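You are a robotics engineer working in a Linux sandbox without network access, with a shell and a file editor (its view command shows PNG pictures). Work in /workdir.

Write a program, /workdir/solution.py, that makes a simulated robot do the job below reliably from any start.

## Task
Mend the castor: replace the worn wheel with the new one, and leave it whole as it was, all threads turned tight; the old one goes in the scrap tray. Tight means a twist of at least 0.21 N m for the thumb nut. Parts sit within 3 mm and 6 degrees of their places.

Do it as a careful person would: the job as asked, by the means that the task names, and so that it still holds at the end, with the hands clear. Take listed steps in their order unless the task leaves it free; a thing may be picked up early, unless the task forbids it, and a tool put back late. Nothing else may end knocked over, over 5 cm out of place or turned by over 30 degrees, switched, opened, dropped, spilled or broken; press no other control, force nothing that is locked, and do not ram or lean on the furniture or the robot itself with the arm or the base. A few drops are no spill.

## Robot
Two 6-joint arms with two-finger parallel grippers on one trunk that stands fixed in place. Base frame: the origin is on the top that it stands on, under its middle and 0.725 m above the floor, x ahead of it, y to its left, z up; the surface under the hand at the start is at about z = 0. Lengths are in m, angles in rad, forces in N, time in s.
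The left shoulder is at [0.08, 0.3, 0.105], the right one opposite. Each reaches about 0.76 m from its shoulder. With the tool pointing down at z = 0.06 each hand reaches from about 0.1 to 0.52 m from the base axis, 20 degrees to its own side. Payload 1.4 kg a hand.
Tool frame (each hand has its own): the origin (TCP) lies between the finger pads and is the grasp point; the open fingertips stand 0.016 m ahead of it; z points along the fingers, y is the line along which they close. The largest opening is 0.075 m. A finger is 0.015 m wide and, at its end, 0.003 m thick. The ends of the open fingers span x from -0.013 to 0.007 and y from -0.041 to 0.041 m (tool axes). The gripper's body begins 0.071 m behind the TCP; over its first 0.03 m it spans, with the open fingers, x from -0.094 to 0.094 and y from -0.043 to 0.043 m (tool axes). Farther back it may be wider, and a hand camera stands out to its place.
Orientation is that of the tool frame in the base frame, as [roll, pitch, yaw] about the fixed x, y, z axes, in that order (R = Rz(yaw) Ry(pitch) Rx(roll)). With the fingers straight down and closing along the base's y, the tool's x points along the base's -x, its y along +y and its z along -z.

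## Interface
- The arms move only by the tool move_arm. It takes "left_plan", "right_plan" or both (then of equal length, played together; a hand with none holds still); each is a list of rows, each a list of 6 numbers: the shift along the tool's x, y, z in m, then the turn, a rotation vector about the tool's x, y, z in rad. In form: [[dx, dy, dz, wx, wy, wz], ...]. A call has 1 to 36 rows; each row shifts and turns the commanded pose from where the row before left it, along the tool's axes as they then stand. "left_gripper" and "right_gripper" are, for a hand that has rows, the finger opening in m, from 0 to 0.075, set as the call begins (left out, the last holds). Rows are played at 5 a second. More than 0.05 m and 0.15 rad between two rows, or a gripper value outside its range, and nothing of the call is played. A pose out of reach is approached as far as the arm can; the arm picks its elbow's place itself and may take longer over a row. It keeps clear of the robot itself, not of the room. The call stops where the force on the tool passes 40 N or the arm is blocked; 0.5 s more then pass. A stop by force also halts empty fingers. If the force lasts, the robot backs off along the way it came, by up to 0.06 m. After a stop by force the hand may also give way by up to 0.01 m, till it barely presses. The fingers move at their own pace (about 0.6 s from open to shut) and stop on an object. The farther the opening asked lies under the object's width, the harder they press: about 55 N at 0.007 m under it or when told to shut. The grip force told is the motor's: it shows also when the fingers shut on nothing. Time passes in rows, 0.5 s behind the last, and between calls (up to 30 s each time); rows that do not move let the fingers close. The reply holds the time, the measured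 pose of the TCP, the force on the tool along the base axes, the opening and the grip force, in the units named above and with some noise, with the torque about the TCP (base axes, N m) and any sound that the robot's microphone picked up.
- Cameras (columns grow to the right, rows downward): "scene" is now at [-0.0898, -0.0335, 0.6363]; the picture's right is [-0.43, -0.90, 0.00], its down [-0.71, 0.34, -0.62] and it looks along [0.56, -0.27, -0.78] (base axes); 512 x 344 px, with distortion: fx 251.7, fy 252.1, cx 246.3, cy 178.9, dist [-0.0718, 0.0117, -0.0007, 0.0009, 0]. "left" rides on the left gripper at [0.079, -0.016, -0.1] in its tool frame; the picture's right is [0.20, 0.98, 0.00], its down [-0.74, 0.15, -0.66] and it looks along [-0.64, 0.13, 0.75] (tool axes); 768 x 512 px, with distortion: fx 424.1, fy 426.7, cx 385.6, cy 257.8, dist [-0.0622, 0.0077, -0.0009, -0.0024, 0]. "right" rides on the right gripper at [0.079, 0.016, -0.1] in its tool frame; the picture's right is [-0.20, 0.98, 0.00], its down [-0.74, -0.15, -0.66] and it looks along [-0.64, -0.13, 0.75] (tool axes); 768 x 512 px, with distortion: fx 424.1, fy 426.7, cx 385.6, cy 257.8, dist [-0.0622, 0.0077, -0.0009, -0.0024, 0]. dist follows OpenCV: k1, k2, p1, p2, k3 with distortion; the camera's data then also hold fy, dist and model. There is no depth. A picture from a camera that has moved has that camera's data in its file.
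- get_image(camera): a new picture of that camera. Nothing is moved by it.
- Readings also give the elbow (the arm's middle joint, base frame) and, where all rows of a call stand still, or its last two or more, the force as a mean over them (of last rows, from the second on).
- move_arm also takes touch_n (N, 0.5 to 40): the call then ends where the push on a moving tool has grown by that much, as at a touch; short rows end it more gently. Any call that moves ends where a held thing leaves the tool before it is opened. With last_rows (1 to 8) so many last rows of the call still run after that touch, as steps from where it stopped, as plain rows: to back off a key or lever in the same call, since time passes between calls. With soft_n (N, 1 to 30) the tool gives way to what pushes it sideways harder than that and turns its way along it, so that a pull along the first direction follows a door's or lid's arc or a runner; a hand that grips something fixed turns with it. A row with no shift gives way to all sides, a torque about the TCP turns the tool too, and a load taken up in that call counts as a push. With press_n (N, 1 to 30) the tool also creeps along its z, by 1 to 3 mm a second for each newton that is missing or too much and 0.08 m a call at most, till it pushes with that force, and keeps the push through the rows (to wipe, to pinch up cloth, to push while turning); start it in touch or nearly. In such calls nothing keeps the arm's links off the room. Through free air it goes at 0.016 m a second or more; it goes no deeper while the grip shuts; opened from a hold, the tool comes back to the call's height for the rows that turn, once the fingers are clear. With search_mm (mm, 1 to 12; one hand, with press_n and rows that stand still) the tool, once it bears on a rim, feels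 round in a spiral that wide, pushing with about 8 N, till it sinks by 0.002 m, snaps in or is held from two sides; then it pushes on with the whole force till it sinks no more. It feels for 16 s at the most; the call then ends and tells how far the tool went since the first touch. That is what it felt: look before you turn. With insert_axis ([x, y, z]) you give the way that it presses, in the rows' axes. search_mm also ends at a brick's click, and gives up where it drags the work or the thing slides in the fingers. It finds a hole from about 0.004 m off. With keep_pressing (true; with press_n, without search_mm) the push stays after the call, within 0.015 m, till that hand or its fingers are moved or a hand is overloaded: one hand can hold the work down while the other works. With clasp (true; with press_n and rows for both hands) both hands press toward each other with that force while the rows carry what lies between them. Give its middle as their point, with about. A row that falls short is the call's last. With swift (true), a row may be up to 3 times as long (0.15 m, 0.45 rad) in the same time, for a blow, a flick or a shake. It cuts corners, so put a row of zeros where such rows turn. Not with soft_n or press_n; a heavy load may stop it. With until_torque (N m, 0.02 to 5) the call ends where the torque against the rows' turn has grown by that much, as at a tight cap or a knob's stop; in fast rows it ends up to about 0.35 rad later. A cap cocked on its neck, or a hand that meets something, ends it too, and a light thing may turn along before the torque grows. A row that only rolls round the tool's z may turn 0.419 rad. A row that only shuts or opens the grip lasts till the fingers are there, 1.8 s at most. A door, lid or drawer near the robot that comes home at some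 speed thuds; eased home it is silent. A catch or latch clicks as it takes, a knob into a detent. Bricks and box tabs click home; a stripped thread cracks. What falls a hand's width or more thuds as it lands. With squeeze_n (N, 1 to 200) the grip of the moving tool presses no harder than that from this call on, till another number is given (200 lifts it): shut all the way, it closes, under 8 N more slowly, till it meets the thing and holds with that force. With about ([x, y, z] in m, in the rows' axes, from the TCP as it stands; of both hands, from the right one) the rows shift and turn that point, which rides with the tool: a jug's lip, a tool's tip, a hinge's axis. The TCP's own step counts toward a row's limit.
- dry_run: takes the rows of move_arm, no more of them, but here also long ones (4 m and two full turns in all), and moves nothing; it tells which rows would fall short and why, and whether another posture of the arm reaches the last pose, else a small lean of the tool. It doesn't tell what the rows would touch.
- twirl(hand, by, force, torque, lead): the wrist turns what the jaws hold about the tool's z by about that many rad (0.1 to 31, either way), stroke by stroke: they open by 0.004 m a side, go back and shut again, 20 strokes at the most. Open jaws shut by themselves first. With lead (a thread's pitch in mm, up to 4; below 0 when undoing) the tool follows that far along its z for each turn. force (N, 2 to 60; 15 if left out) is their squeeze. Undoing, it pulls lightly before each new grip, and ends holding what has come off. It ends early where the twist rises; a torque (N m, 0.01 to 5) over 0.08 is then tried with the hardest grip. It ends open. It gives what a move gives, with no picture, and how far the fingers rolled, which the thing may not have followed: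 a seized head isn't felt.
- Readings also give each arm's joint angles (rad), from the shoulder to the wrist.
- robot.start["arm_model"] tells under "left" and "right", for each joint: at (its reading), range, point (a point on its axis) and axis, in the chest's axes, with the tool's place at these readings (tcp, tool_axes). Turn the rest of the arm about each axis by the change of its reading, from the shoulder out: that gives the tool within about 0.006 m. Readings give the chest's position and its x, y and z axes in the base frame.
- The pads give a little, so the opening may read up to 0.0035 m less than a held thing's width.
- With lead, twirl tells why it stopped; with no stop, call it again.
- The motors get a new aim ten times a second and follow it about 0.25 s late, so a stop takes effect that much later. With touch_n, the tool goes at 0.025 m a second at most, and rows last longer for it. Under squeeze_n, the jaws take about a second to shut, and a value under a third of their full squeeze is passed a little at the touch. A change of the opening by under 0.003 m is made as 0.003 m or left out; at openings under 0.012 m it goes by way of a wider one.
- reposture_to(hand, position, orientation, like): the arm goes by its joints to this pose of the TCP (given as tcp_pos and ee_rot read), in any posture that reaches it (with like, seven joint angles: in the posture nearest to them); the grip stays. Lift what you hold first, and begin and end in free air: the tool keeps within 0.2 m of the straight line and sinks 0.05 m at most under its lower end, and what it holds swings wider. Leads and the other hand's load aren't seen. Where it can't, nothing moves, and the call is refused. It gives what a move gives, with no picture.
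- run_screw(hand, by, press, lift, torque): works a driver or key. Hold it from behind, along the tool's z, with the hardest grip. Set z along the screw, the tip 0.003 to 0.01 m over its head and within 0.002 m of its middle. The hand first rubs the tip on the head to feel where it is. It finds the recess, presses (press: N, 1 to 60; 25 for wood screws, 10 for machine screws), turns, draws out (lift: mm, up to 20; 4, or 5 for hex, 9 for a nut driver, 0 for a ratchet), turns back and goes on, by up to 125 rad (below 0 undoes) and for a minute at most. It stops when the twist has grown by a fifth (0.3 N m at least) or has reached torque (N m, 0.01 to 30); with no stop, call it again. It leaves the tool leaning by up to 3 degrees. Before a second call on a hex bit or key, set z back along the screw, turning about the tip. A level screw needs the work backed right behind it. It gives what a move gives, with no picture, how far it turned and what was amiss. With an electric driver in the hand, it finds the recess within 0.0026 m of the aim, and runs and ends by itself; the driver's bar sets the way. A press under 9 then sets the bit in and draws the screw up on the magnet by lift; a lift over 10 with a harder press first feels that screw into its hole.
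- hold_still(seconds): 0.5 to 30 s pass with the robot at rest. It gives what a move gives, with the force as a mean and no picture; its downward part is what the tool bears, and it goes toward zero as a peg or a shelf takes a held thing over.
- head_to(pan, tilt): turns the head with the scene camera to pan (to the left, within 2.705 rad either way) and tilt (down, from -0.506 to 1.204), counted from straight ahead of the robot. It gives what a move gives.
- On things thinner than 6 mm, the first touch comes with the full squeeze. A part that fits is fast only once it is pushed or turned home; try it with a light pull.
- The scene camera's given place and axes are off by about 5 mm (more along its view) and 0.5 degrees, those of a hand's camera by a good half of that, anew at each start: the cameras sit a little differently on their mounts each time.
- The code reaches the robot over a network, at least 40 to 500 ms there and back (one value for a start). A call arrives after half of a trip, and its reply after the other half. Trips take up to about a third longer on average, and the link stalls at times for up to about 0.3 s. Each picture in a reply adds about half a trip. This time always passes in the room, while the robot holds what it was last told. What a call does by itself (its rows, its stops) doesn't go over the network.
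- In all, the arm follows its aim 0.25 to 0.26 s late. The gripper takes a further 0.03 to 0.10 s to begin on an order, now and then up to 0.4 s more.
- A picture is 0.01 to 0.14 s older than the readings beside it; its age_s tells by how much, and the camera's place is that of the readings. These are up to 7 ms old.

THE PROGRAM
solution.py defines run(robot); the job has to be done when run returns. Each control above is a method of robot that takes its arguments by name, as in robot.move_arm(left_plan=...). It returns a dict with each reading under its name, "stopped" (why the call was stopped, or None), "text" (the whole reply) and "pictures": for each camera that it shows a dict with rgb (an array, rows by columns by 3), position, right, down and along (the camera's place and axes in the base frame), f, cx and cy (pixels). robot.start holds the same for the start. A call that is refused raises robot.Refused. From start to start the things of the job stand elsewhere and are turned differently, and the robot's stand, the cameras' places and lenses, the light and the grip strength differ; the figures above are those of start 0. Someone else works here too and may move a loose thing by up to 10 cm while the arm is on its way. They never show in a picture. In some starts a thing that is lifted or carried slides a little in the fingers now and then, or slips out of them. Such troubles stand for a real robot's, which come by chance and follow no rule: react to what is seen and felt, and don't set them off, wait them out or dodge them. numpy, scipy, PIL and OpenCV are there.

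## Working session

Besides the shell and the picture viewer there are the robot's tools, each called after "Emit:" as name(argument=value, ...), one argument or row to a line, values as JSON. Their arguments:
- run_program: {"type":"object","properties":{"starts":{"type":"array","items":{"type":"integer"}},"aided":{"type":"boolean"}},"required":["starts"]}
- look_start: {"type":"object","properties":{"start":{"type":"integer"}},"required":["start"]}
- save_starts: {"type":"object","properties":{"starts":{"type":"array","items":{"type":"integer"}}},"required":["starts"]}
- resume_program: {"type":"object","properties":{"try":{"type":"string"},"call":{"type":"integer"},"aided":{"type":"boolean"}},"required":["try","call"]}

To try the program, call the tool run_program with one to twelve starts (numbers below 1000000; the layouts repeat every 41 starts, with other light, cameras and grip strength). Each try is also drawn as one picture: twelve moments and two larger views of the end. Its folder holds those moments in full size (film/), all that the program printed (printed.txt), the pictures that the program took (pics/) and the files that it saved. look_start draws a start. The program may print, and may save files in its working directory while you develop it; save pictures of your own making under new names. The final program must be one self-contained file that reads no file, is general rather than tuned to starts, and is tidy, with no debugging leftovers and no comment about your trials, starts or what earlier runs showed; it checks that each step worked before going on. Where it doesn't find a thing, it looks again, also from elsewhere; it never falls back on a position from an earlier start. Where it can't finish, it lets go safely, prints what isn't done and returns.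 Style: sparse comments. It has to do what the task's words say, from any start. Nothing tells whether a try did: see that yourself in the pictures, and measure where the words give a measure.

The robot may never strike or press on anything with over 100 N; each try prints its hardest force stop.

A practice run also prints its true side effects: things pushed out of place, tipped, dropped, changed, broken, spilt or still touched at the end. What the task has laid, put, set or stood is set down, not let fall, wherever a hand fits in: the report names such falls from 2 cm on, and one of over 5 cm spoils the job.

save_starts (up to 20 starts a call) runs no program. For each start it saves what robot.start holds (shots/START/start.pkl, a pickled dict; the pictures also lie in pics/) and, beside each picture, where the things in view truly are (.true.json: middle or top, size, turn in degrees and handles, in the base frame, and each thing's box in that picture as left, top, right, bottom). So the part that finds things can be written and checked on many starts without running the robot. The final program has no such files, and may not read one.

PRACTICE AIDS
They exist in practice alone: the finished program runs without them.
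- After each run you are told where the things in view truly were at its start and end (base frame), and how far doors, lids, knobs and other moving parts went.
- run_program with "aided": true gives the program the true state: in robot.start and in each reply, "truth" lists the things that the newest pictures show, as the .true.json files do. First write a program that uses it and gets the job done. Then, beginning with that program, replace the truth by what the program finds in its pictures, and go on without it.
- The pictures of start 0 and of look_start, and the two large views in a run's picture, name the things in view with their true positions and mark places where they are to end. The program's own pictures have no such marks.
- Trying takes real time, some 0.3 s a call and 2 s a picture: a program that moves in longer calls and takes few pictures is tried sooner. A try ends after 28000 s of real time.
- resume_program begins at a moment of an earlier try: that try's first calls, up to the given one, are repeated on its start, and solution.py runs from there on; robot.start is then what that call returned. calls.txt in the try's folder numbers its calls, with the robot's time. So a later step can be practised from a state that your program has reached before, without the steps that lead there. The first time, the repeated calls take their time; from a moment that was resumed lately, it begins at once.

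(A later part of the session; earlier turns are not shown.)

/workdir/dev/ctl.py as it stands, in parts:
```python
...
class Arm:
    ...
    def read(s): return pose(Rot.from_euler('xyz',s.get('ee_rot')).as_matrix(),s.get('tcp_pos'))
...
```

```bash
cd /workdir; ls; ls dev runs; wc -l dev/*.py; cat dev/mk.sh; cat dev/kin.py
```

```text
dev
mont.py
pics
runs
shots
solution.py
start0
summ.py
dev:
ba.py
base0.py
base1.py
crop.py
ctl.py
e1.py
e2.py
e3.py
e4.py
e5.py
fpar.pk
he3.pk
kin.py
m.py
mk.sh
mod0.py
poses.pk
poses2.pk
poses3.pk
t1.py
t2.py
t3.py
t4.py
t5.py
t6.py
t7.py
v.py
vis.py

runs:
004_start0
005_start3
006_start0
007_start0
008_start0
009_start0
010_start0
   30 dev/ba.py
   33 dev/base0.py
   40 dev/base1.py
    5 dev/crop.py
  151 dev/ctl.py
   24 dev/e1.py
   16 dev/e2.py
   24 dev/e3.py
   15 dev/e4.py
   26 dev/e5.py
   37 dev/kin.py
   12 dev/m.py
   54 dev/mod0.py
   12 dev/t1.py
   16 dev/t2.py
   18 dev/t3.py
   23 dev/t4.py
   22 dev/t5.py
   63 dev/t6.py
   19 dev/t7.py
    9 dev/v.py
  178 dev/vis.py
  827 total
#!/bin/bash
cd /workdir; cat dev/kin.py dev/vis.py dev/mod0.py dev/ctl.py $1 | grep -v '^from \(kin\|vis\|mod0\|ctl\) import' > solution.py
import numpy as np
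from scipy.spatial.transform import Rotation as Rot
DOWN=np.diag([-1.,1,-1])
def rotv(v): return Rot.from_rotvec(v).as_matrix()
def logr(R): return Rot.from_matrix(R).as_rotvec()
def rz(a): return rotv([0,0,a])
def ry(a): return rotv([0,a,0])
def rx(a): return rotv([a,0,0])
IDX=[0,1,3,4,5,6]
class Kin:
    def __init__(s,start,h):
        m=start['arm_model'][h]; c=np.array(start['chest position'])
        s.at=np.array(m['at'])[IDX]; s.lim=np.array(m['range'])[IDX]
        s.pt=np.array(m['point'])[IDX]+c; s.ax=np.array(m['axis'])[IDX]
        s.ax/=np.linalg.norm(s.ax,axis=1)[:,None]
        s.p0=np.array(m['tcp'])+c
        u,_,v=np.linalg.svd(np.array(m['tool_axes']).T); s.R0=u@v
    def fk(s,q,jac=False):
        R=np.eye(3); t=np.zeros(3); A=[];P=[]
        for i in range(6):
            A.append(R@s.ax[i]); P.append(R@s.pt[i]+t)
            Ri=rotv(s.ax[i]*(q[i]-s.at[i]))
            t=R@(s.pt[i]-Ri@s.pt[i])+t; R=R@Ri
        p=R@s.p0+t; R=R@s.R0
        if not jac: return p,R
        A=np.array(A);P=np.array(P)
        return p,R,np.vstack([np.cross(A,p-P).T,A.T])
    def ik(s,p,R,q=None):
        q=s.at.copy() if q is None else np.array(q,float)
        for _ in range(40):
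            p1,R1,J=s.fk(q,True)
            e=np.r_[p-p1,logr(R@R1.T)]
            if np.abs(e).max()<1e-5: return q
            d=np.linalg.solve(J.T@J+1e-5*np.eye(6),J.T@e)
            q=q+d*min(1,0.4/np.abs(d).max())
        return None
    def margin(s,q): return -9 if q is None else np.minimum(q-s.lim[:,0],s.lim[:,1]-q).min()
```

```bash
cd /workdir; cat dev/vis.py
```

```text
import numpy as np, cv2
from kin import *
def unit(v):
    v=np.asarray(v,float); return v/np.maximum(np.linalg.norm(v,axis=-1,keepdims=True),1e-12)
def pose(R=None,p=(0,0,0)):
    T=np.eye(4)
    if R is not None: T[:3,:3]=R
    T[:3,3]=p
    return T
def inv(T): return pose(T[:3,:3].T,-T[:3,:3].T@T[:3,3])
def app(T,P): return np.asarray(P)@T[:3,:3].T+T[:3,3]
class Pic:
    def __init__(s,d):
        s.rgb=np.asarray(d['rgb']); s.h,s.w=s.rgb.shape[:2]
        u,_,v=np.linalg.svd(np.array([d['right'],d['down'],d['along']],float).T)
        s.T=pose(u@v,d['position'])
        s.f=np.array([d['f'],d.get('fy',d['f'])]); s.c=np.array([d['cx'],d['cy']])+PIXOFF
        s.dist=np.array(d.get('dist',np.zeros(5)),float)
        s.img=cv2.GaussianBlur(np.sqrt(s.rgb.astype(np.float32)+12)*16,(0,0),0.8)
        s._resp=None
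    def proj(s,P):
        z=np.maximum(P[...,2],1e-3); x=np.clip(P[...,0]/z,-1.7,1.7); y=np.clip(P[...,1]/z,-1.7,1.7)
        k1,k2,p1,p2,k3=s.dist; r=x*x+y*y; g=1+r*(k1+r*(k2+r*k3))
        return np.stack([x*g+2*p1*x*y+p2*(r+2*x*x),y*g+p1*(r+2*y*y)+2*p2*x*y],-1)*s.f+s.c
    def ray(s,uv):
        uv=np.asarray(uv,float); K=np.array([[s.f[0],0,s.c[0]],[0,s.f[1],s.c[1]],[0,0,1]])
        x=cv2.undistortPoints(uv.reshape(-1,1,2),K,s.dist).reshape(uv.shape)
        return np.concatenate([x,np.ones(x.shape[:-1]+(1,))],-1)
    def inside(s,uv,m=3): return (uv[...,0]>m)&(uv[...,1]>m)&(uv[...,0]<s.w-1-m)&(uv[...,1]<s.h-1-m)
    def sample(s,uv,img=None):
        uv=uv.astype(np.float32)
        return cv2.remap(s.img if img is None else img,uv[...,0],uv[...,1],cv2.INTER_LINEAR,borderMode=cv2.BORDER_REPLICATE)
    def resp(s):
        if s._resp is None:
            g=cv2.GaussianBlur(s.img,(0,0),0.8)
            gx=cv2.Sobel(g,-1,1,0)/8; gy=cv2.Sobel(g,-1,0,1)/8
            xx,xy,yy=[a.sum(2) for a in(gx*gx,gx*gy,gy*gy)]
            mag=np.sqrt(xx+yy); sat=mag/(mag+4)/(mag*mag+1e-6)
            R=[]
            for k in range(12):
                c,n=np.cos(k*np.pi/12),np.sin(k*np.pi/12)
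                a=(c*c*xx+2*c*n*xy+n*n*yy)/(mag*mag+1e-6)
                R.append(cv2.GaussianBlur((a**6-0.226)*mag/(mag+4),(0,0),1.6))
            s._resp=np.array(R,np.float32)
        return s._resp
PIXOFF=0.0
class Shape:
    """Edge samples and convex solids of a rigid thing (mm in, m stored)."""
    def __init__(s): s.E=np.zeros((0,16)); s.S=[]; s.step=2.5
    def edge(s,c,t,n1,n2,r=0,w=1,side=0,tag=0):
        c=np.atleast_2d(c); o=np.ones((len(c),1))
        s.E=np.vstack([s.E,np.hstack([c/1e3,unit(t)*o,unit(n1)*o,unit(n2)*o,np.reshape(r,(-1,1))/1e3*o,w*o,side*o,tag*o])])
    def line(s,a,b,n1,n2,r=0,w=1,n=None,side=0,tag=0,trim=0):
        a=np.array(a,float); b=np.array(b,float); L=np.linalg.norm(b-a)
        n=n or max(1,int(round(L/s.step)))
        s.edge(a+(b-a)*((trim+(np.arange(n)+.5)/n*(L-2*trim))/L)[:,None],b-a,n1,n2,r,w,side,tag)
    def solid(s,planes):
        p=np.array(planes,float); p[:,3]/=1e3; s.S.append(p/np.linalg.norm(p[:,:3],axis=1)[:,None])
    def box(s,lo,hi,r=0,w=1,tag=0,ref=None):
        lo=np.array(lo,float); hi=np.array(hi,float); I=np.eye(3)
        for a in range(3):
            b,c=(a+1)%3,(a+2)%3
            for sb in(-1,1):
                for sc in(-1,1):
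                    p=lo+r; p[b]=hi[b]-r if sb>0 else lo[b]+r; p[c]=hi[c]-r if sc>0 else lo[c]+r
                    q=p.copy(); q[a]=hi[a]-r
                    s.line(p,q,I[b]*sb,I[c]*sc,r,w,tag=tag,n=None if ref is None else max(1,int(ref[a]/s.step)))
        s.solid([[*I[a],hi[a]-.45*r] for a in range(3)]+[[*-I[a],-lo[a]-.45*r] for a in range(3)])
    def ring(s,rad,z,n1,n2,at=(0,0),w=1,r=0,n=None,tag=0,span=(0,2*np.pi),side=0):
        n=n or max(12,int((span[1]-span[0])*rad/s.step)); a=span[0]+(np.arange(n)+.5)/n*(span[1]-span[0])
        e=np.c_[np.cos(a),np.sin(a),0*a]; Z=np.array([0,0,1.])
        s.edge(e*rad+[*at,z],np.cross(Z,e),e*n1[0]+Z*n1[1],e*n2[0]+Z*n2[1],r,w,side,tag)
    def pole(s,rad,z0,z1,at=(0,0),w=1,n=None,tag=0,solid=True):
        for side in(-1,1): s.line([*at,z0],[*at,z1],[1,0,0],[1,0,0],rad,w,n=n,side=side,tag=tag)
        if solid: s.drum(rad,z0,z1,at)
    def drum(s,rad,z0,z1,at=(0,0)):
        a=np.arange(12)*np.pi/6
        s.solid([[np.cos(b),np.sin(b),0,rad*.97+at[0]*np.cos(b)+at[1]*np.sin(b)] for b in a]+[[0,0,1,z1],[0,0,-1,-z0]])
    def hull(s,P):
        from scipy.spatial import ConvexHull
        e=np.unique(np.round(ConvexHull(P).equations,5),axis=0); e[:,3]*=-1; s.solid(e)
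    def seen(s,T):
        """Edge points and tangents in the camera's frame, and which face the camera."""
        E=s.E; c,t,n1,n2,r,side=E[:,:3],E[:,3:6],E[:,6:9],E[:,9:12],E[:,12:13],E[:,14:15]
        v=inv(T)[:3,3]-c; v=v-(v*t).sum(1,keepdims=True)*t; d=np.linalg.norm(v,axis=1,keepdims=True); v=v/d
        f1=(v*n1).sum(1)>0.0; f2=(v*n2).sum(1)>0.0; mid=unit(n1+n2)
        m=np.cross(t,v); m=m*np.where(side!=0,side,np.sign((m*mid).sum(1,keepdims=True)))
        k=np.clip(r/d,0,.9); m=m*np.sqrt(1-k*k)+v*k
        crease=f1&f2&(side[:,0]==0)
        P=c+r*np.where(crease[:,None],mid,m)
        return app(T,P),t@T[:3,:3].T,f1|f2|(side[:,0]!=0),crease
    def hides(s,T,P,grow=-0.0004):
        o=inv(T)[:3,3]; D=app(inv(T),P)-o; out=np.zeros(len(P),bool)
        for S in s.S:
            a=D@S[:,:3].T; b=S[:,3]+grow-S[:,:3]@o
            t=b/np.where(np.abs(a)<1e-12,1e-12,a)
            t0=np.where(a<0,t,0).max(1); t1=np.where(a>=0,t,1).min(1)
            out|=t0<np.minimum(t1,1)
        return out
def visible(pic,shape,T,others=()):
    P,t,ok,crease=shape.seen(T)
    ok&=(P[:,2]>0.02)&pic.inside(pic.proj(P))
    i=np.flatnonzero(ok)
    for sh,Ts,grow in [(shape,T,-0.0004),*others]:
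        i=i[~sh.hides(Ts,P[i],grow)]
    return i
def normals(pic,P,t):
    uv=pic.proj(P); d=pic.proj(P+t*1e-4)-uv; L=np.linalg.norm(d,axis=1)
    return uv,np.c_[-d[:,1],d[:,0]]/np.maximum(L,1e-9)[:,None],L/(1e-4*pic.f[0]/P[:,2])
def find_edges(pic,uv,n,reach,sigma):
    """Offset along n of the most likely edge near each point, and its strength."""
    k=np.arange(-reach-1.5,reach+1.51,0.5); tan=np.c_[n[:,1],-n[:,0]]
    pts=uv[:,None]+k[None,:,None]*n[:,None]
    prof=sum(pic.sample(pts+o*tan[:,None]) for o in(-2.4,-1.2,0,1.2,2.4))/5
    g=np.linalg.norm(prof[:,2:]-prof[:,:-2],axis=2); k=k[1:-1]
    a,b,c=g[:,:-2],g[:,1:-1],g[:,2:]
    off=k[1:-1]+0.25*(a-c)/np.minimum(a-2*b+c,-1e-6)
    st=np.where((b>=a)&(b>c),b*b/(b*b+16),0)
    j=np.argmax(st*np.sqrt(b)*np.exp(-0.5*(np.clip(off,-99,99)/sigma)**2),1); i=np.arange(len(uv))
    return np.clip(off[i,j],-reach-1,reach+1),st[i,j]
def twist(x,c):
    R=rotv(x[3:]); return pose(R,c-R@c+x[:3])
def jac(pic,P,n,c):
    g=np.stack([((pic.proj(P+1e-5*e)-pic.proj(P-1e-5*e))*n).sum(1)/2e-5 for e in np.eye(3)],1)
    return np.hstack([g,np.cross(P-c,g)])
def refine(pic,shape,T,others=(),centre=(0,0,0),sig=(.01,.01,.01,.1,.1,.1),T0=None,stages=(6,4,2.5,1.5,1.2,1.0)):
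    """Fit the pose; sig is the prior's spread along and about the thing's own axes."""
    T0=T if T0 is None else T0; centre=np.array(centre,float)
    B=np.kron(np.eye(2),T0[:3,:3]); W=B@np.diag(1/np.square(sig))@B.T
    info=dict(n=0,score=0,cov=np.linalg.inv(W),hits=0)
    for n_it,sg in enumerate(stages):
        if n_it in(0,2): i=visible(pic,shape,T,others)
        if len(i)<6: return T,info
        P,t,_,crease=shape.seen(T); P,t=P[i],t[i]
        uv,n,L=normals(pic,P,t); w0=shape.E[i,13]*np.minimum(L,1)*np.where(crease[i]&(shape.E[i,12]>2e-4),0.15,1)
        off,st=find_edges(pic,uv,n,np.ceil(2*sg+.5),sg*1.3); goal=uv+n*off[:,None]
        for _ in range(3):
            c=app(T,centre); J=jac(pic,P,n,c); r=((goal-pic.proj(P))*n).sum(1)
            w=w0*st/(1+(r/(0.6*sg))**2)**2/(0.8*max(sg,1))**2
            e=np.r_[app(T0,centre)-c,logr(T0[:3,:3]@T[:3,:3].T)]
            H=J.T@(J*w[:,None])+W
            D=twist(np.linalg.solve(H,J.T@(w*r)+W@e),c); T=D@T; P=app(D,P)
    r=((goal-pic.proj(P))*n).sum(1); good=st*np.exp(-0.5*(r/0.8)**2)
    return T,dict(n=len(i),score=(good*w0).sum()/w0.sum(),hits=(good*w0).sum(),cov=np.linalg.inv(H),i=i,r=r,st=st,goal=goal,nrm=n,w0=w0)
def coarse(pic,shape,T,others=(),centre=(0,0,0),reach=60,turns=(0,),scales=(1,),keep=3):
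    """Poses whose outline, shifted and turned in the picture, meets the most edges."""
    i=visible(pic,shape,T,others)
    if len(i)<6: return []
    i=i[::max(1,len(i)//350)]
    P0,t0,_,_=shape.seen(T); P0,t0=P0[i],t0[i]; c=app(T,centre); resp=pic.resp()
    g=np.arange(-reach,reach+1,2); out=[]
    R=np.pad(resp,((0,0),(reach+60,)*2,(reach+60,)*2))
    for a in turns:
        for sc in scales:
            D=twist(np.r_[c*(1/sc-1),unit(c)*a],c)
            uv,n,L=normals(pic,app(D,P0),t0@D[:3,:3].T); w=shape.E[i,13]*np.minimum(L,1)
            k=np.round(np.arctan2(n[:,1],n[:,0])/np.pi*12).astype(int)%12
            u=np.round(np.clip(uv,-50,[pic.w+50,pic.h+50])).astype(int)+60
            S=np.zeros((len(g),len(g)),np.float32)
            for kk,(x,y),ww in zip(k,u,w): S+=ww*R[kk,y:y+2*reach+1:2,x:x+2*reach+1:2]
            S/=w.sum()
            for y,x in zip(*np.nonzero((S==cv2.dilate(S,np.ones((5,5))))&(S>0.5*S.max()))):
                out.append((S[y,x],g[x],g[y],D))
    out.sort(key=lambda o:-o[0]); res=[]; seen=[]
    for sc,dx,dy,D in out:
        if any(np.hypot(dx-a,dy-b)<5 for a,b in seen): continue
        seen.append((dx,dy)); a=unit(c); b=unit(pic.ray(pic.proj(c)+[dx,dy]))
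        res.append((sc,pose(rotv(np.cross(a,b)))@D@T))
        if len(res)>=keep: break
    return res
def draw(pic,items,others=(),sc=1,box=None,rot=True):
    im=cv2.resize(pic.rgb[:,:,::-1],None,fx=sc,fy=sc,interpolation=cv2.INTER_CUBIC)
    for k,(sh,T) in enumerate(items):
        i=visible(pic,sh,T,[o for o in others if o[0] is not sh]); P=sh.seen(T)[0][i]
        for u in (pic.proj(P)+.5)*sc-.5: cv2.circle(im,tuple(np.round(u*8).astype(int)),8,[(0,255,255),(255,0,255),(255,255,0),(0,255,0)][k%4],-1,cv2.LINE_AA,3)
    if rot and pic.w>600: im=im[::-1,::-1]
    if box: im=im[box[1]*sc:box[3]*sc,box[0]*sc:box[2]*sc]
    return im.copy()
```

```bash
cd /workdir; cat dev/mod0.py; cat dev/ctl.py
```

```text
from vis import *
PAR=dict(bx=50,by1=40,by0=-165,bz=21,br=1.5,gx=25,gy0=-160,gy1=-135,gz=80,gr=2,kx=20,ky0=-106,ky1=-70,kz=94,kz0=27,kr=2,
 px=17,py1=16,py0=-104,pz=104,pr=1,pc=8,nr=14.7,nz=118,r0=42,z0=72,r1=50,z1=72,r2=56,z2=70,r3=61,z3=63,hr=15,bdx0=-95,bdx1=135,cr=9,ry=-88)
def castor(p):
    p=type('P',(),p); s=Shape()
    s.box([-p.bx,p.by0,9],[p.bx,p.by1,p.bz],p.br,ref=[100,205,12],tag=1)
    s.box([-p.gx,p.gy0,p.bz-5],[p.gx,p.gy1,p.gz],p.gr,ref=[50,25,60],tag=2)
    s.box([-p.kx,p.ky0,p.kz0],[p.kx,p.ky1,p.kz],p.kr,ref=[40,36,66],tag=3)
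    z0,z1=94+p.pr,p.pz-p.pr
    for sx in(-1,1):
        for z,nz in((z0,-1),(z1,1)):
            s.line([sx*(p.px-p.pr),p.py0+p.pc,z],[sx*(p.px-p.pr),p.py1-p.pc,z],[sx,0,0],[0,0,nz],p.pr,n=40,tag=4)
            y=p.py1-p.pr if sx>0 else p.py0+p.pr
            s.line([-p.px+p.pc,y,z],[p.px-p.pc,y,z],[0,sx,0],[0,0,nz],p.pr,n=7,tag=4)
    s.solid([[1,0,0,p.px],[-1,0,0,p.px],[0,1,0,p.py1],[0,-1,0,-p.py0],[0,0,1,p.pz],[0,0,-1,-94]])
    for y in(0,p.ry):
        s.ring(p.nr,p.nz,(1,0),(0,1),at=(0,y),n=36,tag=5); s.ring(p.nr,p.pz,(1,0),(1,0),at=(0,y),n=36,tag=5); s.pole(p.nr,p.pz,p.nz,at=(0,y),n=5,tag=5)
    s.pole(p.cr,119,130,n=5,tag=6); s.drum(7,119,134)
    s.ring(p.r0,p.z0,(-1,0),(0,1),n=100,tag=7); s.ring(p.r1,p.z1,(0,1),(0,1),n=120,tag=7); s.ring(p.r2,p.z2,(.3,1),(.8,1),n=120,tag=7)
    s.ring(p.r3-p.rt,p.z3,(1,0),(1,0),n=120,tag=9,r=p.rt,side=1);s.ring(p.r3-p.rt,p.z3,(1,0),(1,0),n=120,tag=9,r=p.rt,side=-1)
    for k in range(16):
        pts=[[r*np.cos(a),r*np.sin(a),z] for a in(k*np.pi/8,(k+1)*np.pi/8) for r,z in((p.r0+1,p.z0),(p.r2,p.z2),(p.r3-2,p.z3+2),(p.r3-2,p.z3-2),(p.r2-1,118-p.z2),(p.r0+1,118-p.z0))]
        s.hull(np.array(pts))
    s.drum(p.r0+2,50,66)
    s.drum(p.hr,37,81)
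    for x in(p.bdx0,p.bdx1): s.line([x,-300,9],[x,300,9],[0,0,1],[0,0,1],n=60,tag=8)
    return s
def finger_outline(gap):
    s=Shape(); X=[1,0,0]
    for sg in(-1,1):
        V=lambda x,y,z:np.array([x,sg*(gap*500+y),z])
        for a,b,n in[(V(5.77,2.81,15.31),V(6.78,7.03,-12.83),14),(V(6.78,7.03,-12.83),V(7.26,21.56,-48.82),30),(V(5.77,0,15.31),V(5.77,2.81,15.31),2),
                     (V(-6.9,0,15.06),V(-39.76,0,-30),30),(V(5.77,0,15.31),V(-6.9,0,15.06),6)]:
            s.line(a,b,X,X,n=n,trim=.7)
    return s
_F={}
def fingers(gap):
    key=round(gap,4)
    if key in _F: return _F[key]
    s=Shape()
    for sg in(-1,1):
        V=lambda L:np.array([[x,sg*(gap*500+y),z] for x,y,z in L])
        s.hull(V([(6,0,15.5),(6,2.9,15.5),(-7,0,15.3),(-7,2.9,15.3),(7,0,-13),(7,7.1,-13),(-27.5,0,-13),(-27.5,7.1,-13)]))
        s.hull(V([(7,0,-13),(7,7.1,-13),(-27.5,0,-13),(-27.5,7.1,-13),(7.5,0,-75),(7.5,23,-75),(7.5,22,-49),(-54,0,-49),(-54,22,-49),(-54,0,-75)]))
    s.hull(np.array([[x,y,z] for x in(-60,9) for y in(-70,70) for z in(-57,-90)]))
    _F[key]=s; return s
def mount(pic,Tt,gap=.075):
    S=finger_outline(gap); T0=inv(pic.T)@Tt
    return max((refine(pic,S,T1,centre=inv(T0)[:3,3],sig=(.004,.004,.004,.003,.003,.003),T0=T0) for sc,T1 in coarse(pic,S,T0,reach=50,scales=(.92,.96,1,1.04,1.08))),key=lambda o:o[1]['hits'])
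def load(f):
    import pickle
    d=pickle.load(open(f,'rb')); pic=Pic(d['pic']); h=d['cam']
    Tt=pose(Rot.from_euler('xyz',d[h+'_ee_rot']).as_matrix(),d[h+'_tcp_pos'])
    return d,pic,Tt
from mod0 import *
import pickle
np.set_printoptions(suppress=True,linewidth=200)
CPAR=dict(PAR); CPAR.update(bx=50,by1=39.1,by0=-165,bz=23,br=2,gx=24,gy0=-156,gy1=-128.4,gz=77.3,gr=2.5,kx=19,ky0=-106,ky1=-72.1,kz0=31.5,kz=94,kr=1.8,px=17,py1=17,py0=-105,pz=104.1,pr=1.2,nr=14.75,r0=43.8,z0=72.45,r1=50.97,z1=73.45,r2=55.5,z2=66.65,r3=62.5,z3=56.5,rt=11.6,bdx0=-90.9,bdx1=131,cr=9)
def world(parts):
    p=type('P',(),CPAR); s=Shape()
    s.box([-p.bx,p.by0,9],[p.bx,p.by1,p.bz],p.br,tag=1)
    s.box([-p.gx,p.gy0,p.bz-5],[p.gx,p.gy1,p.gz],p.gr,tag=2)
    s.box([-p.kx,p.ky0,p.kz0],[p.kx,p.ky1,p.kz],p.kr,tag=3)
    for x in(p.bdx0,p.bdx1): s.line([x,-400,9],[x,400,9],[0,0,1],[0,0,1],n=120,tag=8)
    if 'plate' in parts:
        z0,z1=94+p.pr,p.pz-p.pr
        for sx in(-1,1):
            for z,nz in((z0,-1),(z1,1)):
                s.line([sx*(p.px-p.pr),p.py0+p.pc,z],[sx*(p.px-p.pr),p.py1-p.pc,z],[sx,0,0],[0,0,nz],p.pr,n=40,tag=4)
        s.solid([[1,0,0,p.px-.5],[-1,0,0,p.px-.5],[0,1,0,p.py1],[0,-1,0,-p.py0],[0,0,1,p.pz-.5],[0,0,-1,-94.5]])
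    for y,k in((0,'nut0'),(p.ry,'nut1')):
        if k in parts: s.ring(p.nr,p.nz,(1,0),(0,1),at=(0,y),n=36,tag=5); s.ring(p.nr,p.pz,(1,0),(1,0),at=(0,y),n=36,tag=5); s.pole(p.nr,p.pz,p.nz,at=(0,y),n=5,tag=5)
    if 'cap' in parts: s.pole(p.cr,119,130,n=5,tag=6); s.drum(7,119,134)
    if 'wheel' in parts:
        s.ring(p.r0,p.z0,(-1,0),(0,1),n=100,tag=7); s.ring(p.r1,p.z1,(0,1),(0,1),n=120,tag=7); s.ring(p.r2,p.z2,(.3,1),(.8,1),n=120,tag=7)
        s.ring(p.r3-p.rt,p.z3,(1,0),(1,0),n=120,tag=9,r=p.rt,side=1,w=.5);s.ring(p.r3-p.rt,p.z3,(1,0),(1,0),n=120,tag=9,r=p.rt,side=-1,w=.5)
        for k in range(16):
            s.hull(np.array([[r*np.cos(a),r*np.sin(a),z] for a in(k*np.pi/8,(k+1)*np.pi/8) for r,z in((p.r0+1,p.z0),(p.r2,p.z2),(p.r3-2,p.z3+2),(p.r3-2,p.z3-2),(p.r2-1,118-p.z2),(p.r0+1,118-p.z0))]))
        s.drum(p.r0+2,50,66); s.drum(p.hr,37,81)
    return s
UP=np.array([0,0,1.]); STILL=[0.]*6
def mm(v): return np.round(np.asarray(v)*1e3,1)
def deg(v): return np.round(np.degrees(v),1)
class Arm:
    def __init__(s,job,name):
        s.job=job; s.name=name; s.kin=Kin(job.now,name); s.M=None
        s.x=np.zeros(15); s.play=np.radians([.2,.1,.1,.15,.2,.25])
        s.P=np.diag(np.r_[np.radians([2,.7,.7,3,3,4]),[.012]*3,s.play]**2); s.q_seen=None; s.cmd=s.read()
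    def get(s,k): return s.job.now[s.name+'_'+k]
    def read(s): return pose(Rot.from_euler('xyz',s.get('ee_rot')).as_matrix(),s.get('tcp_pos'))
    def q(s):
        T=s.read(); q0=np.array(s.get('joint angles'))[IDX]; q=s.kin.ik(T[:3,3],T[:3,:3],q0)
        return q0 if q is None else q
    def keep(s,q): return np.zeros(6) if s.q_seen is None else np.exp(-np.abs(q-s.q_seen)/0.15)
    def at(s,q=None):
        q=s.q() if q is None else q
        p,R=s.kin.fk(q+s.x[:6]+s.x[9:]*s.keep(q)); return pose(R,p+s.x[6:9])
    def solve(s,T,q=None):
        q=s.kin.ik(T[:3,3]-s.x[6:9],T[:3,:3],s.q() if q is None else q)
        if q is None: return None
        q=q-s.x[:6]; return q-s.x[9:]*s.keep(q)
    def learn(s,T,C):
        q=s.q(); k=s.keep(q); F=np.diag(np.r_[np.ones(9),k]); s.x=F@s.x; s.P=F@s.P@F
        s.P[9:,9:]+=np.diag(s.play**2*(1-k*k)+(0.5*s.play)**2); s.q_seen=q
        for _ in range(2):
            p,R,J=s.kin.fk(q+s.x[:6]+s.x[9:],True); H=np.hstack([J,np.eye(6)[:,:3],J])
            if _==0: x0=s.x.copy()
            e=np.r_[T[:3,3]-p-s.x[6:9],logr(T[:3,:3]@R.T)]+H@(s.x-x0)
            G=s.P@H.T@np.linalg.inv(H@s.P@H.T+C); s.x=x0+G@e
        s.P=s.P-G@H@s.P
    def facing(s,p,lean=0,yaw=0):
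        az=np.arctan2(p[1]-s.kin.pt[0][1],p[0]-s.kin.pt[0][0])
        return rz(az)@ry(-np.radians(lean))@rz(np.radians(yaw))@DOWN
    def stance(s,p,lean=0,yaw=0,grip=(0,0,0),lift=0,m=0.03,head=None):
        for l in np.arange(lean,60,.5):
            R=s.facing(p,l,yaw) if head is None else rz(np.radians(head))@ry(-np.radians(l))@DOWN; T=pose(R,p-R@grip)
            if s.kin.margin(s.solve(pose(p=UP*lift)@T,s.kin.at))>m: return T
    def call(s,rows,gap=None,**kw):
        if gap is not None: kw[s.name+'_gripper']=float(gap)
        for k in range(0,len(rows),36):
            s.job.now=s.job.robot.move_arm(**{s.name+'_plan':rows[k:k+36]},**kw)
            if s.job.now['stopped'] or any('reach' in k for k in s.job.now): s.cmd=s.read(); break
            for r in rows[k:k+36]: s.cmd=s.cmd@pose(rotv(r[3:]),r[:3])
        if s.job.now['stopped'] or any('reach' in k for k in s.job.now): print('   !',(s.job.now['stopped'] or '')[:70],[v for k,v in s.job.now.items() if 'reach' in k])
        return s.job.now['stopped']
    def rows(s,goals,step=0.04,turn=0.13,straight=True):
        p0,R0=s.cmd[:3,3],s.cmd[:3,:3]; q0=s.kin.ik(p0,R0,s.q()); path=[(p0,R0)]
        for T in goals:
            q1=s.solve(T,q0); p1,R1=s.kin.fk(q1); w=logr(R0.T@R1)
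            n=int(np.ceil(max(np.linalg.norm(p1-p0)/step,np.linalg.norm(w)/turn,1e-6)))
            if straight: seg=[(p0+(p1-p0)*k/n,R0@rotv(w*k/n)) for k in range(1,n+1)]
            else:
                while True:
                    seg=[s.kin.fk(q0+(q1-q0)*k/n) for k in range(1,n+1)]
                    if all(np.linalg.norm(b[0]-a[0])<step*1.1 and np.linalg.norm(logr(a[1].T@b[1]))<turn*1.1 for a,b in zip([path[-1]]+seg,seg)): break
                    n+=1
            path+=seg; q0,p0,R0=q1,p1,R1
        T=s.cmd; out=[]
        for p,R in path[1:]:
            d=np.round(T[:3,:3].T@(p-T[:3,3]),4); w=np.round(logr(T[:3,:3].T@R),3); T=T@pose(rotv(w),d); out.append([*map(float,d),*map(float,w)])
        return out
    def go(s,*goals,step=0.04,straight=True,wait=0,**kw): return s.call(s.rows(goals,step,straight=straight)+[STILL]*wait,**kw)
    def grip(s,gap,n=1,**kw): return s.call([STILL]*n,gap=gap,**kw)
    def shift(s,v,n=1,**kw):
        d=s.at()[:3,:3].T@np.asarray(v,float)/n; return s.call([[*map(float,d),0.,0.,0.]]*n,**kw)
    def snap(s):
        r=s.job.robot.get_image(camera=s.name); pic=Pic(r['pictures'][s.name]); s.job.truth=r.get('truth')
        if s.M is None: s.M=mount(pic,s.read())[0]
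        s.dump=dict(cam=s.name,pic=r['pictures'][s.name],truth=r.get('truth'),M=s.M,parts=set(s.job.parts),C=s.job.C,**{k:v for k,v in s.job.now.items() if k not in('pictures','truth')})
        return pic
    def look(s,note=''):
        pic=s.snap(); job=s.job; W=world(job.parts); Tp=s.at(); T=s.M@inv(Tp)@job.C; oth=[(fingers(s.get('finger_gap')),s.M,0.002)]
        if job.held.get(s.name): oth.append((job.held[s.name],s.M,0.003))
        c=(0,-.04,.08); best=None
        if s.q_seen is not None: best=refine(pic,W,T,oth,c,sig=(.004,)*3+(.015,)*3)
        if best is None or best[1]['score']<.55:
            for sc,T1 in coarse(pic,W,T,oth,c,turns=np.radians([-6,-4,-2,0,2,4,6]),scales=(.95,1,1.05)):
                o=refine(pic,W,T1,oth,c)
                if best is None or o[1]['hits']>best[1]['hits']: best=o
        T,inf=best; Tm=job.C@inv(T)@s.M
        R=(Tm@inv(s.M))[:3,:3]; G=np.kron(np.eye(2),R); G[:3,3:]=np.cross(np.eye(3),Tm[:3,3]-app(job.C,c))@R
        C=G@inf['cov']@G.T*4+np.diag([5e-5]*3+[5e-4]*3)**2
        if inf['score']>.4: s.learn(Tm,C)
        print('look',job.n,note,'score %.2f n %d'%(inf['score'],inf['n']),'innov',mm((Tm-Tp)[:3,3]),deg(logr(Tm[:3,:3]@Tp[:3,:3].T)),'sd',mm(np.sqrt(np.diag(C))[:3]),'at',mm(app(inv(job.C),Tm[:3,3])))
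        s.dump.update(T=T,Tm=Tm,Tp=Tp,note=note); pickle.dump(s.dump,open('p%03d.pkl'%job.n,'wb')); job.n+=1
        return pic
    def servo(s,T,tol=.0006,n=5,note=''):
        for k in range(n):
            s.look(note); e=np.linalg.norm((T-s.at())[:3,3])
            if e<tol: break
            s.cmd=s.read(); s.go(T)
    def stroke(s,p,y0,y1,grip,rise=0):
        n=int(np.ceil(abs(y1-y0)/7.5))
        return [s.stance(p+UP*rise*k/n,0,y0+(y1-y0)*k/n,grip,m=.02) for k in range(1,n+1)]
    def state(s,tag=''):
        T=inv(s.job.C)@s.at()
        print(tag,'t=%.1f'%s.job.now['clock'],'tcp',mm(T[:3,3]),'F',s.get('wrist_force'),'Tq',s.get('ft_torque'),'gap',s.get('finger_gap'),'gf',s.get('grasp_force'),'q6 %.2f'%s.q()[5],'lag',mm((s.cmd-s.read())[:3,3]),extra(s.job.now))
def extra(now):
    return [l for l in now['text'].split('\n') if not l.startswith(('stopped','left_','right_','clock','chest','head pan','truth')) and 'joints allow' not in l]
class Job:
    def __init__(s,robot):
        s.robot=robot; s.now=robot.start; s.n=0; s.held={}
        s.parts={'cap','nut0','nut1','plate','spacer','wheel'}
        T={t['name']:t for t in robot.start['truth'] if 'centre' in t}
        s.C=pose(p=[*T['worn wheel']['centre'][:2],0])
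        s.arms={h:Arm(s,h) for h in('left','right')}
    def save(s,name):
        r=s.robot; s.robot=None; now=s.now; s.now={k:v for k,v in now.items() if k!='pictures'}
        for a in s.arms.values(): a.dump=None
        pickle.dump(dict(s.__dict__,arms={h:{k:(v.__dict__ if k=='kin' else v) for k,v in a.__dict__.items() if k!='job'} for h,a in s.arms.items()},held={}),open(name+'.state','wb')); s.robot=r; s.now=now
        print('SAVED',name,'clock',now['clock'])
    def show(s,keys=('nut','cap','spacer','plate','wheel')):
        for t in s.truth or []:
            if 'centre' in t and any(k in t['name'] for k in keys): print('     truth',t['name'],mm(np.array(t['centre'])-s.C[:3,3]),t['yaw'],t['tilt'])
def restore(robot,f):
    d=pickle.load(open(f,'rb')); j=Job.__new__(Job); j.__dict__.update(d); j.robot=robot; j.now=robot.start; arms={}
    for h,ad in d['arms'].items():
        a=Arm.__new__(Arm); a.__dict__.update(ad); k=Kin.__new__(Kin); k.__dict__.update(ad['kin']); a.kin=k; a.job=j; a.cmd=a.read(); arms[h]=a
    j.arms=arms; return j
def rolls(by,dz=0,per=0.4):
    n=int(np.ceil(abs(by)/per)); return [[0.,0.,float(dz/n),0.,0.,float(by/n)]]*max(n,1)
def roll_to(a,q6): return (q6-a.q()[5])*np.sign(a.kin.ax[5]@a.kin.R0[:,2])

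def lean_of(T): return np.degrees(np.arccos(-T[2,2]))
def up(T,d): return pose(p=UP*d)@T
```

```bash
cd /workdir; cat dev/e5.py; cat dev/ba.py; cat dev/v.py; cat dev/m.py
```

```text
def run(robot):
    j=restore(robot,'/workdir/runs/008_start0/nuts.state'); j.n=300; a=j.arms['right']; P=lambda *v:app(j.C,np.array(v)/1e3)
    def take(G,gap,lift,name,sq=25):
        a.go(up(G,max(.015,.152-G[2,3])),gap=gap,straight=False); a.go(up(G,.015)); a.servo(up(G,.015),n=2,note='over '+name); a.go(G,step=.005); a.look('at '+name); a.state('at')
        a.grip(0,2,squeeze_n=sq); a.state('shut'); a.look('shut'); j.parts.discard(name)
        for k in range(3):
            a.go(up(G,lift*(k+1)/3),step=.005); a.state('lift'); a.look('lift '+name); j.show([name])
    def put(D,gap,name,high=.16):
        H=D.copy(); H[2,3]=high; a.go(H,straight=False); a.go(up(D,.012)); a.look('park '+name)
        a.go(up(D,-.002),step=.004); a.state('down'); a.grip(gap); a.go(up(D,.02)); a.look('parked '+name); j.show([name]); a.go(H); a.look('parked high')
    g=np.array([-.0005,0,.011])
    G=a.stance(P(0,-44,99.5),head=90,grip=g,lift=.04); print(lean_of(G)); take(G,.048,.036,'plate')
    put(a.stance(P(-135,-44,4.5),head=90,grip=g,lean=lean_of(G)),.048,'plate',.15)
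    for yaw in(-60,0,60):
        a.go(a.stance(P(-20,-44,150),yaw=yaw),straight=False); a.look('no plate')
    G=a.stance(P(0,0,87.5),grip=g,lift=.055); print(lean_of(G)); take(G,.036,.05,'spacer',15)
    put(a.stance(P(-125,60,6.5),grip=g,lean=lean_of(G)),.036,'spacer',.15)
    for yaw in(-60,0,60):
        a.go(a.stance(P(-20,-20,150),yaw=yaw),straight=False); a.look('no spacer')
    G=a.stance(P(0,0,76),grip=g,lift=.102,lean=12); print(lean_of(G)); take(G,.05,.099,'wheel',40)
    put(a.stance(P(10,-335,13+39),grip=g,lean=lean_of(G)),.05,'wheel',.185)
    for x,y,z,yaw,lean in[(-20,-44,150,-60,0),(-20,-44,150,0,0),(-20,-44,150,60,0),(0,0,185,0,12),(-50,-40,150,-30,25),(-60,-90,120,-30,10),(-70,0,110,-50,10),(-40,-20,150,100,0),(-20,-20,150,-100,0)]:
        a.go(a.stance(P(x,y,z),yaw=yaw,lean=lean),straight=False); a.look('bare')
    for x,y,z,yaw,lean in[(-20,140,150,0,0),(-20,140,110,-40,0),(8,157,90,0,10),(8,157,80,60,0),(8,157,80,-60,0)]:
        a.go(a.stance(P(x,y,z),yaw=yaw,lean=lean),straight=False,gap=.06); a.look('new')
    j.save('bare')
from vis import *
def bundle(views,build,par,free,stages=(8,6,5,4,3,3,2,2,1.5,1.2,1,1,1),psig=5.,centre=(0,-.04,.08),posesig=(.02,.2),verbose=True):
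    """views: list of [pic,T,others]; build(par)->Shape with a fixed sample count"""
    par=dict(par); p0=dict(par); nf=len(free)
    for sg in stages:
        S=build(par); Sd=[build({**par,k:par[k]+0.05}) for k in free]
        data=[]
        for v in views:
            pic,T,oth=v; i=visible(pic,S,T,oth); P,t,_,cr=S.seen(T); P,t=P[i],t[i]
            uv,n,L=normals(pic,P,t); off,st=find_edges(pic,uv,n,np.ceil(2*sg+.5),sg*1.3)
            w=S.E[i,13]*np.minimum(L,1)*np.where(cr[i]&(S.E[i,12]>2e-4),0.15,1)*st
            c=app(T,centre); J=jac(pic,P,n,c)
            Jp=np.stack([((pic.proj(s.seen(T)[0][i])-uv)*n).sum(1)/0.05 for s in Sd],1); Jp[np.abs(Jp)>30]=0
            data.append((J,Jp,off,w,c,S.E[i,15]))
        xp=np.zeros(nf); xs=[np.zeros(6) for v in views]
        for it in range(5):
            H=np.eye(nf)/psig**2; b=np.array([p0[k]-par[k] for k in free])/psig**2; keep=[]
            for (J,Jp,off,w,c,tag),x in zip(data,xs):
                r=off-J@x-Jp@xp; ww=w/(1+(r/(0.6*sg))**2)**2/sg**2
                A=J.T@(J*ww[:,None])+np.diag([1/posesig[0]**2]*3+[1/posesig[1]**2]*3); B=J.T@(Jp*ww[:,None]); g=J.T@(ww*off); Ai=np.linalg.inv(A)
                H+=Jp.T@(Jp*ww[:,None])-B.T@Ai@B; b+=Jp.T@(ww*off)-B.T@Ai@g; keep.append((Ai,B,g))
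            xp=np.linalg.solve(H,b); xs=[Ai@(g-B@xp) for Ai,B,g in keep]
        for k,x in zip(free,xp): par[k]+=x
        for v,x,dd in zip(views,xs,data): v[1]=twist(x,dd[4])@v[1]
    r=np.concatenate([d[2]-d[0]@x-d[1]@xp for d,x in zip(data,xs)]); w=np.concatenate([d[3] for d in data]); tag=np.concatenate([d[5] for d in data])
    if verbose:
        print('inl by tag',{int(t):round(float((w*np.exp(-.5*(r/.8)**2))[tag==t].sum()/w[tag==t].sum()),2) for t in np.unique(tag)})
        sd=np.sqrt(np.diag(np.linalg.inv(H)))
        print(', '.join('%s=%.2f(%.2f)'%(k,par[k],s) for k,s in zip(free,sd)))
    return par
import sys,pickle,cv2,numpy as np
# v.py run cols scale x0 y0 x1 y1 idx...
run,cols,sc=sys.argv[1],int(sys.argv[2]),float(sys.argv[3]); x0,y0,x1,y1=map(int,sys.argv[4:8]); ims=[]
import glob; run=glob.glob('/workdir/runs/%03d_*'%int(run))[0]
for k in sys.argv[8:]:
    d=pickle.load(open('%s/p%03d.pkl'%(run,int(k)),'rb')); im=d['pic']['rgb'][::-1,::-1,::-1][y0:y1,x0:x1]
    im=cv2.resize(im,None,fx=sc,fy=sc,interpolation=cv2.INTER_CUBIC if sc>=1 else cv2.INTER_AREA); cv2.putText(im,k,(3,16),0,.6,(0,255,255),2); ims.append(im)
while len(ims)%cols: ims.append(ims[0]*0)
cv2.imwrite('/workdir/pics/m.png',np.vstack([np.hstack(ims[k:k+cols]) for k in range(0,len(ims),cols)]))
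import cv2,sys,numpy as np
# usage: m.py out cols scale rot files...
out,cols,sc,rot=sys.argv[1],int(sys.argv[2]),float(sys.argv[3]),int(sys.argv[4])
ims=[]
for f in sys.argv[5:]:
    im=cv2.imread(f)
    if rot and im.shape[1]==768: im=im[::-1,::-1].copy()
    im=cv2.resize(im,(int(768*sc),int(512*sc)),interpolation=cv2.INTER_AREA if sc<1 else cv2.INTER_CUBIC)
    cv2.putText(im,f.split('/')[-1][:-4],(3,14),0,0.5,(0,255,255),1)
    ims.append(im)
while len(ims)%cols: ims.append(ims[0]*0)
cv2.imwrite(out,np.vstack([np.hstack(ims[k:k+cols]) for k in range(0,len(ims),cols)]))
```

```bash
cd /workdir; sed -i 's/np.arccos(-T\[2,2\])/np.arccos(np.clip(-T[2,2],-1,1))/' dev/ctl.py; dev/mk.sh dev/e5.py; python3 -c "import ast;ast.parse(open('solution.py').read())"
```

```text
(no output)
```

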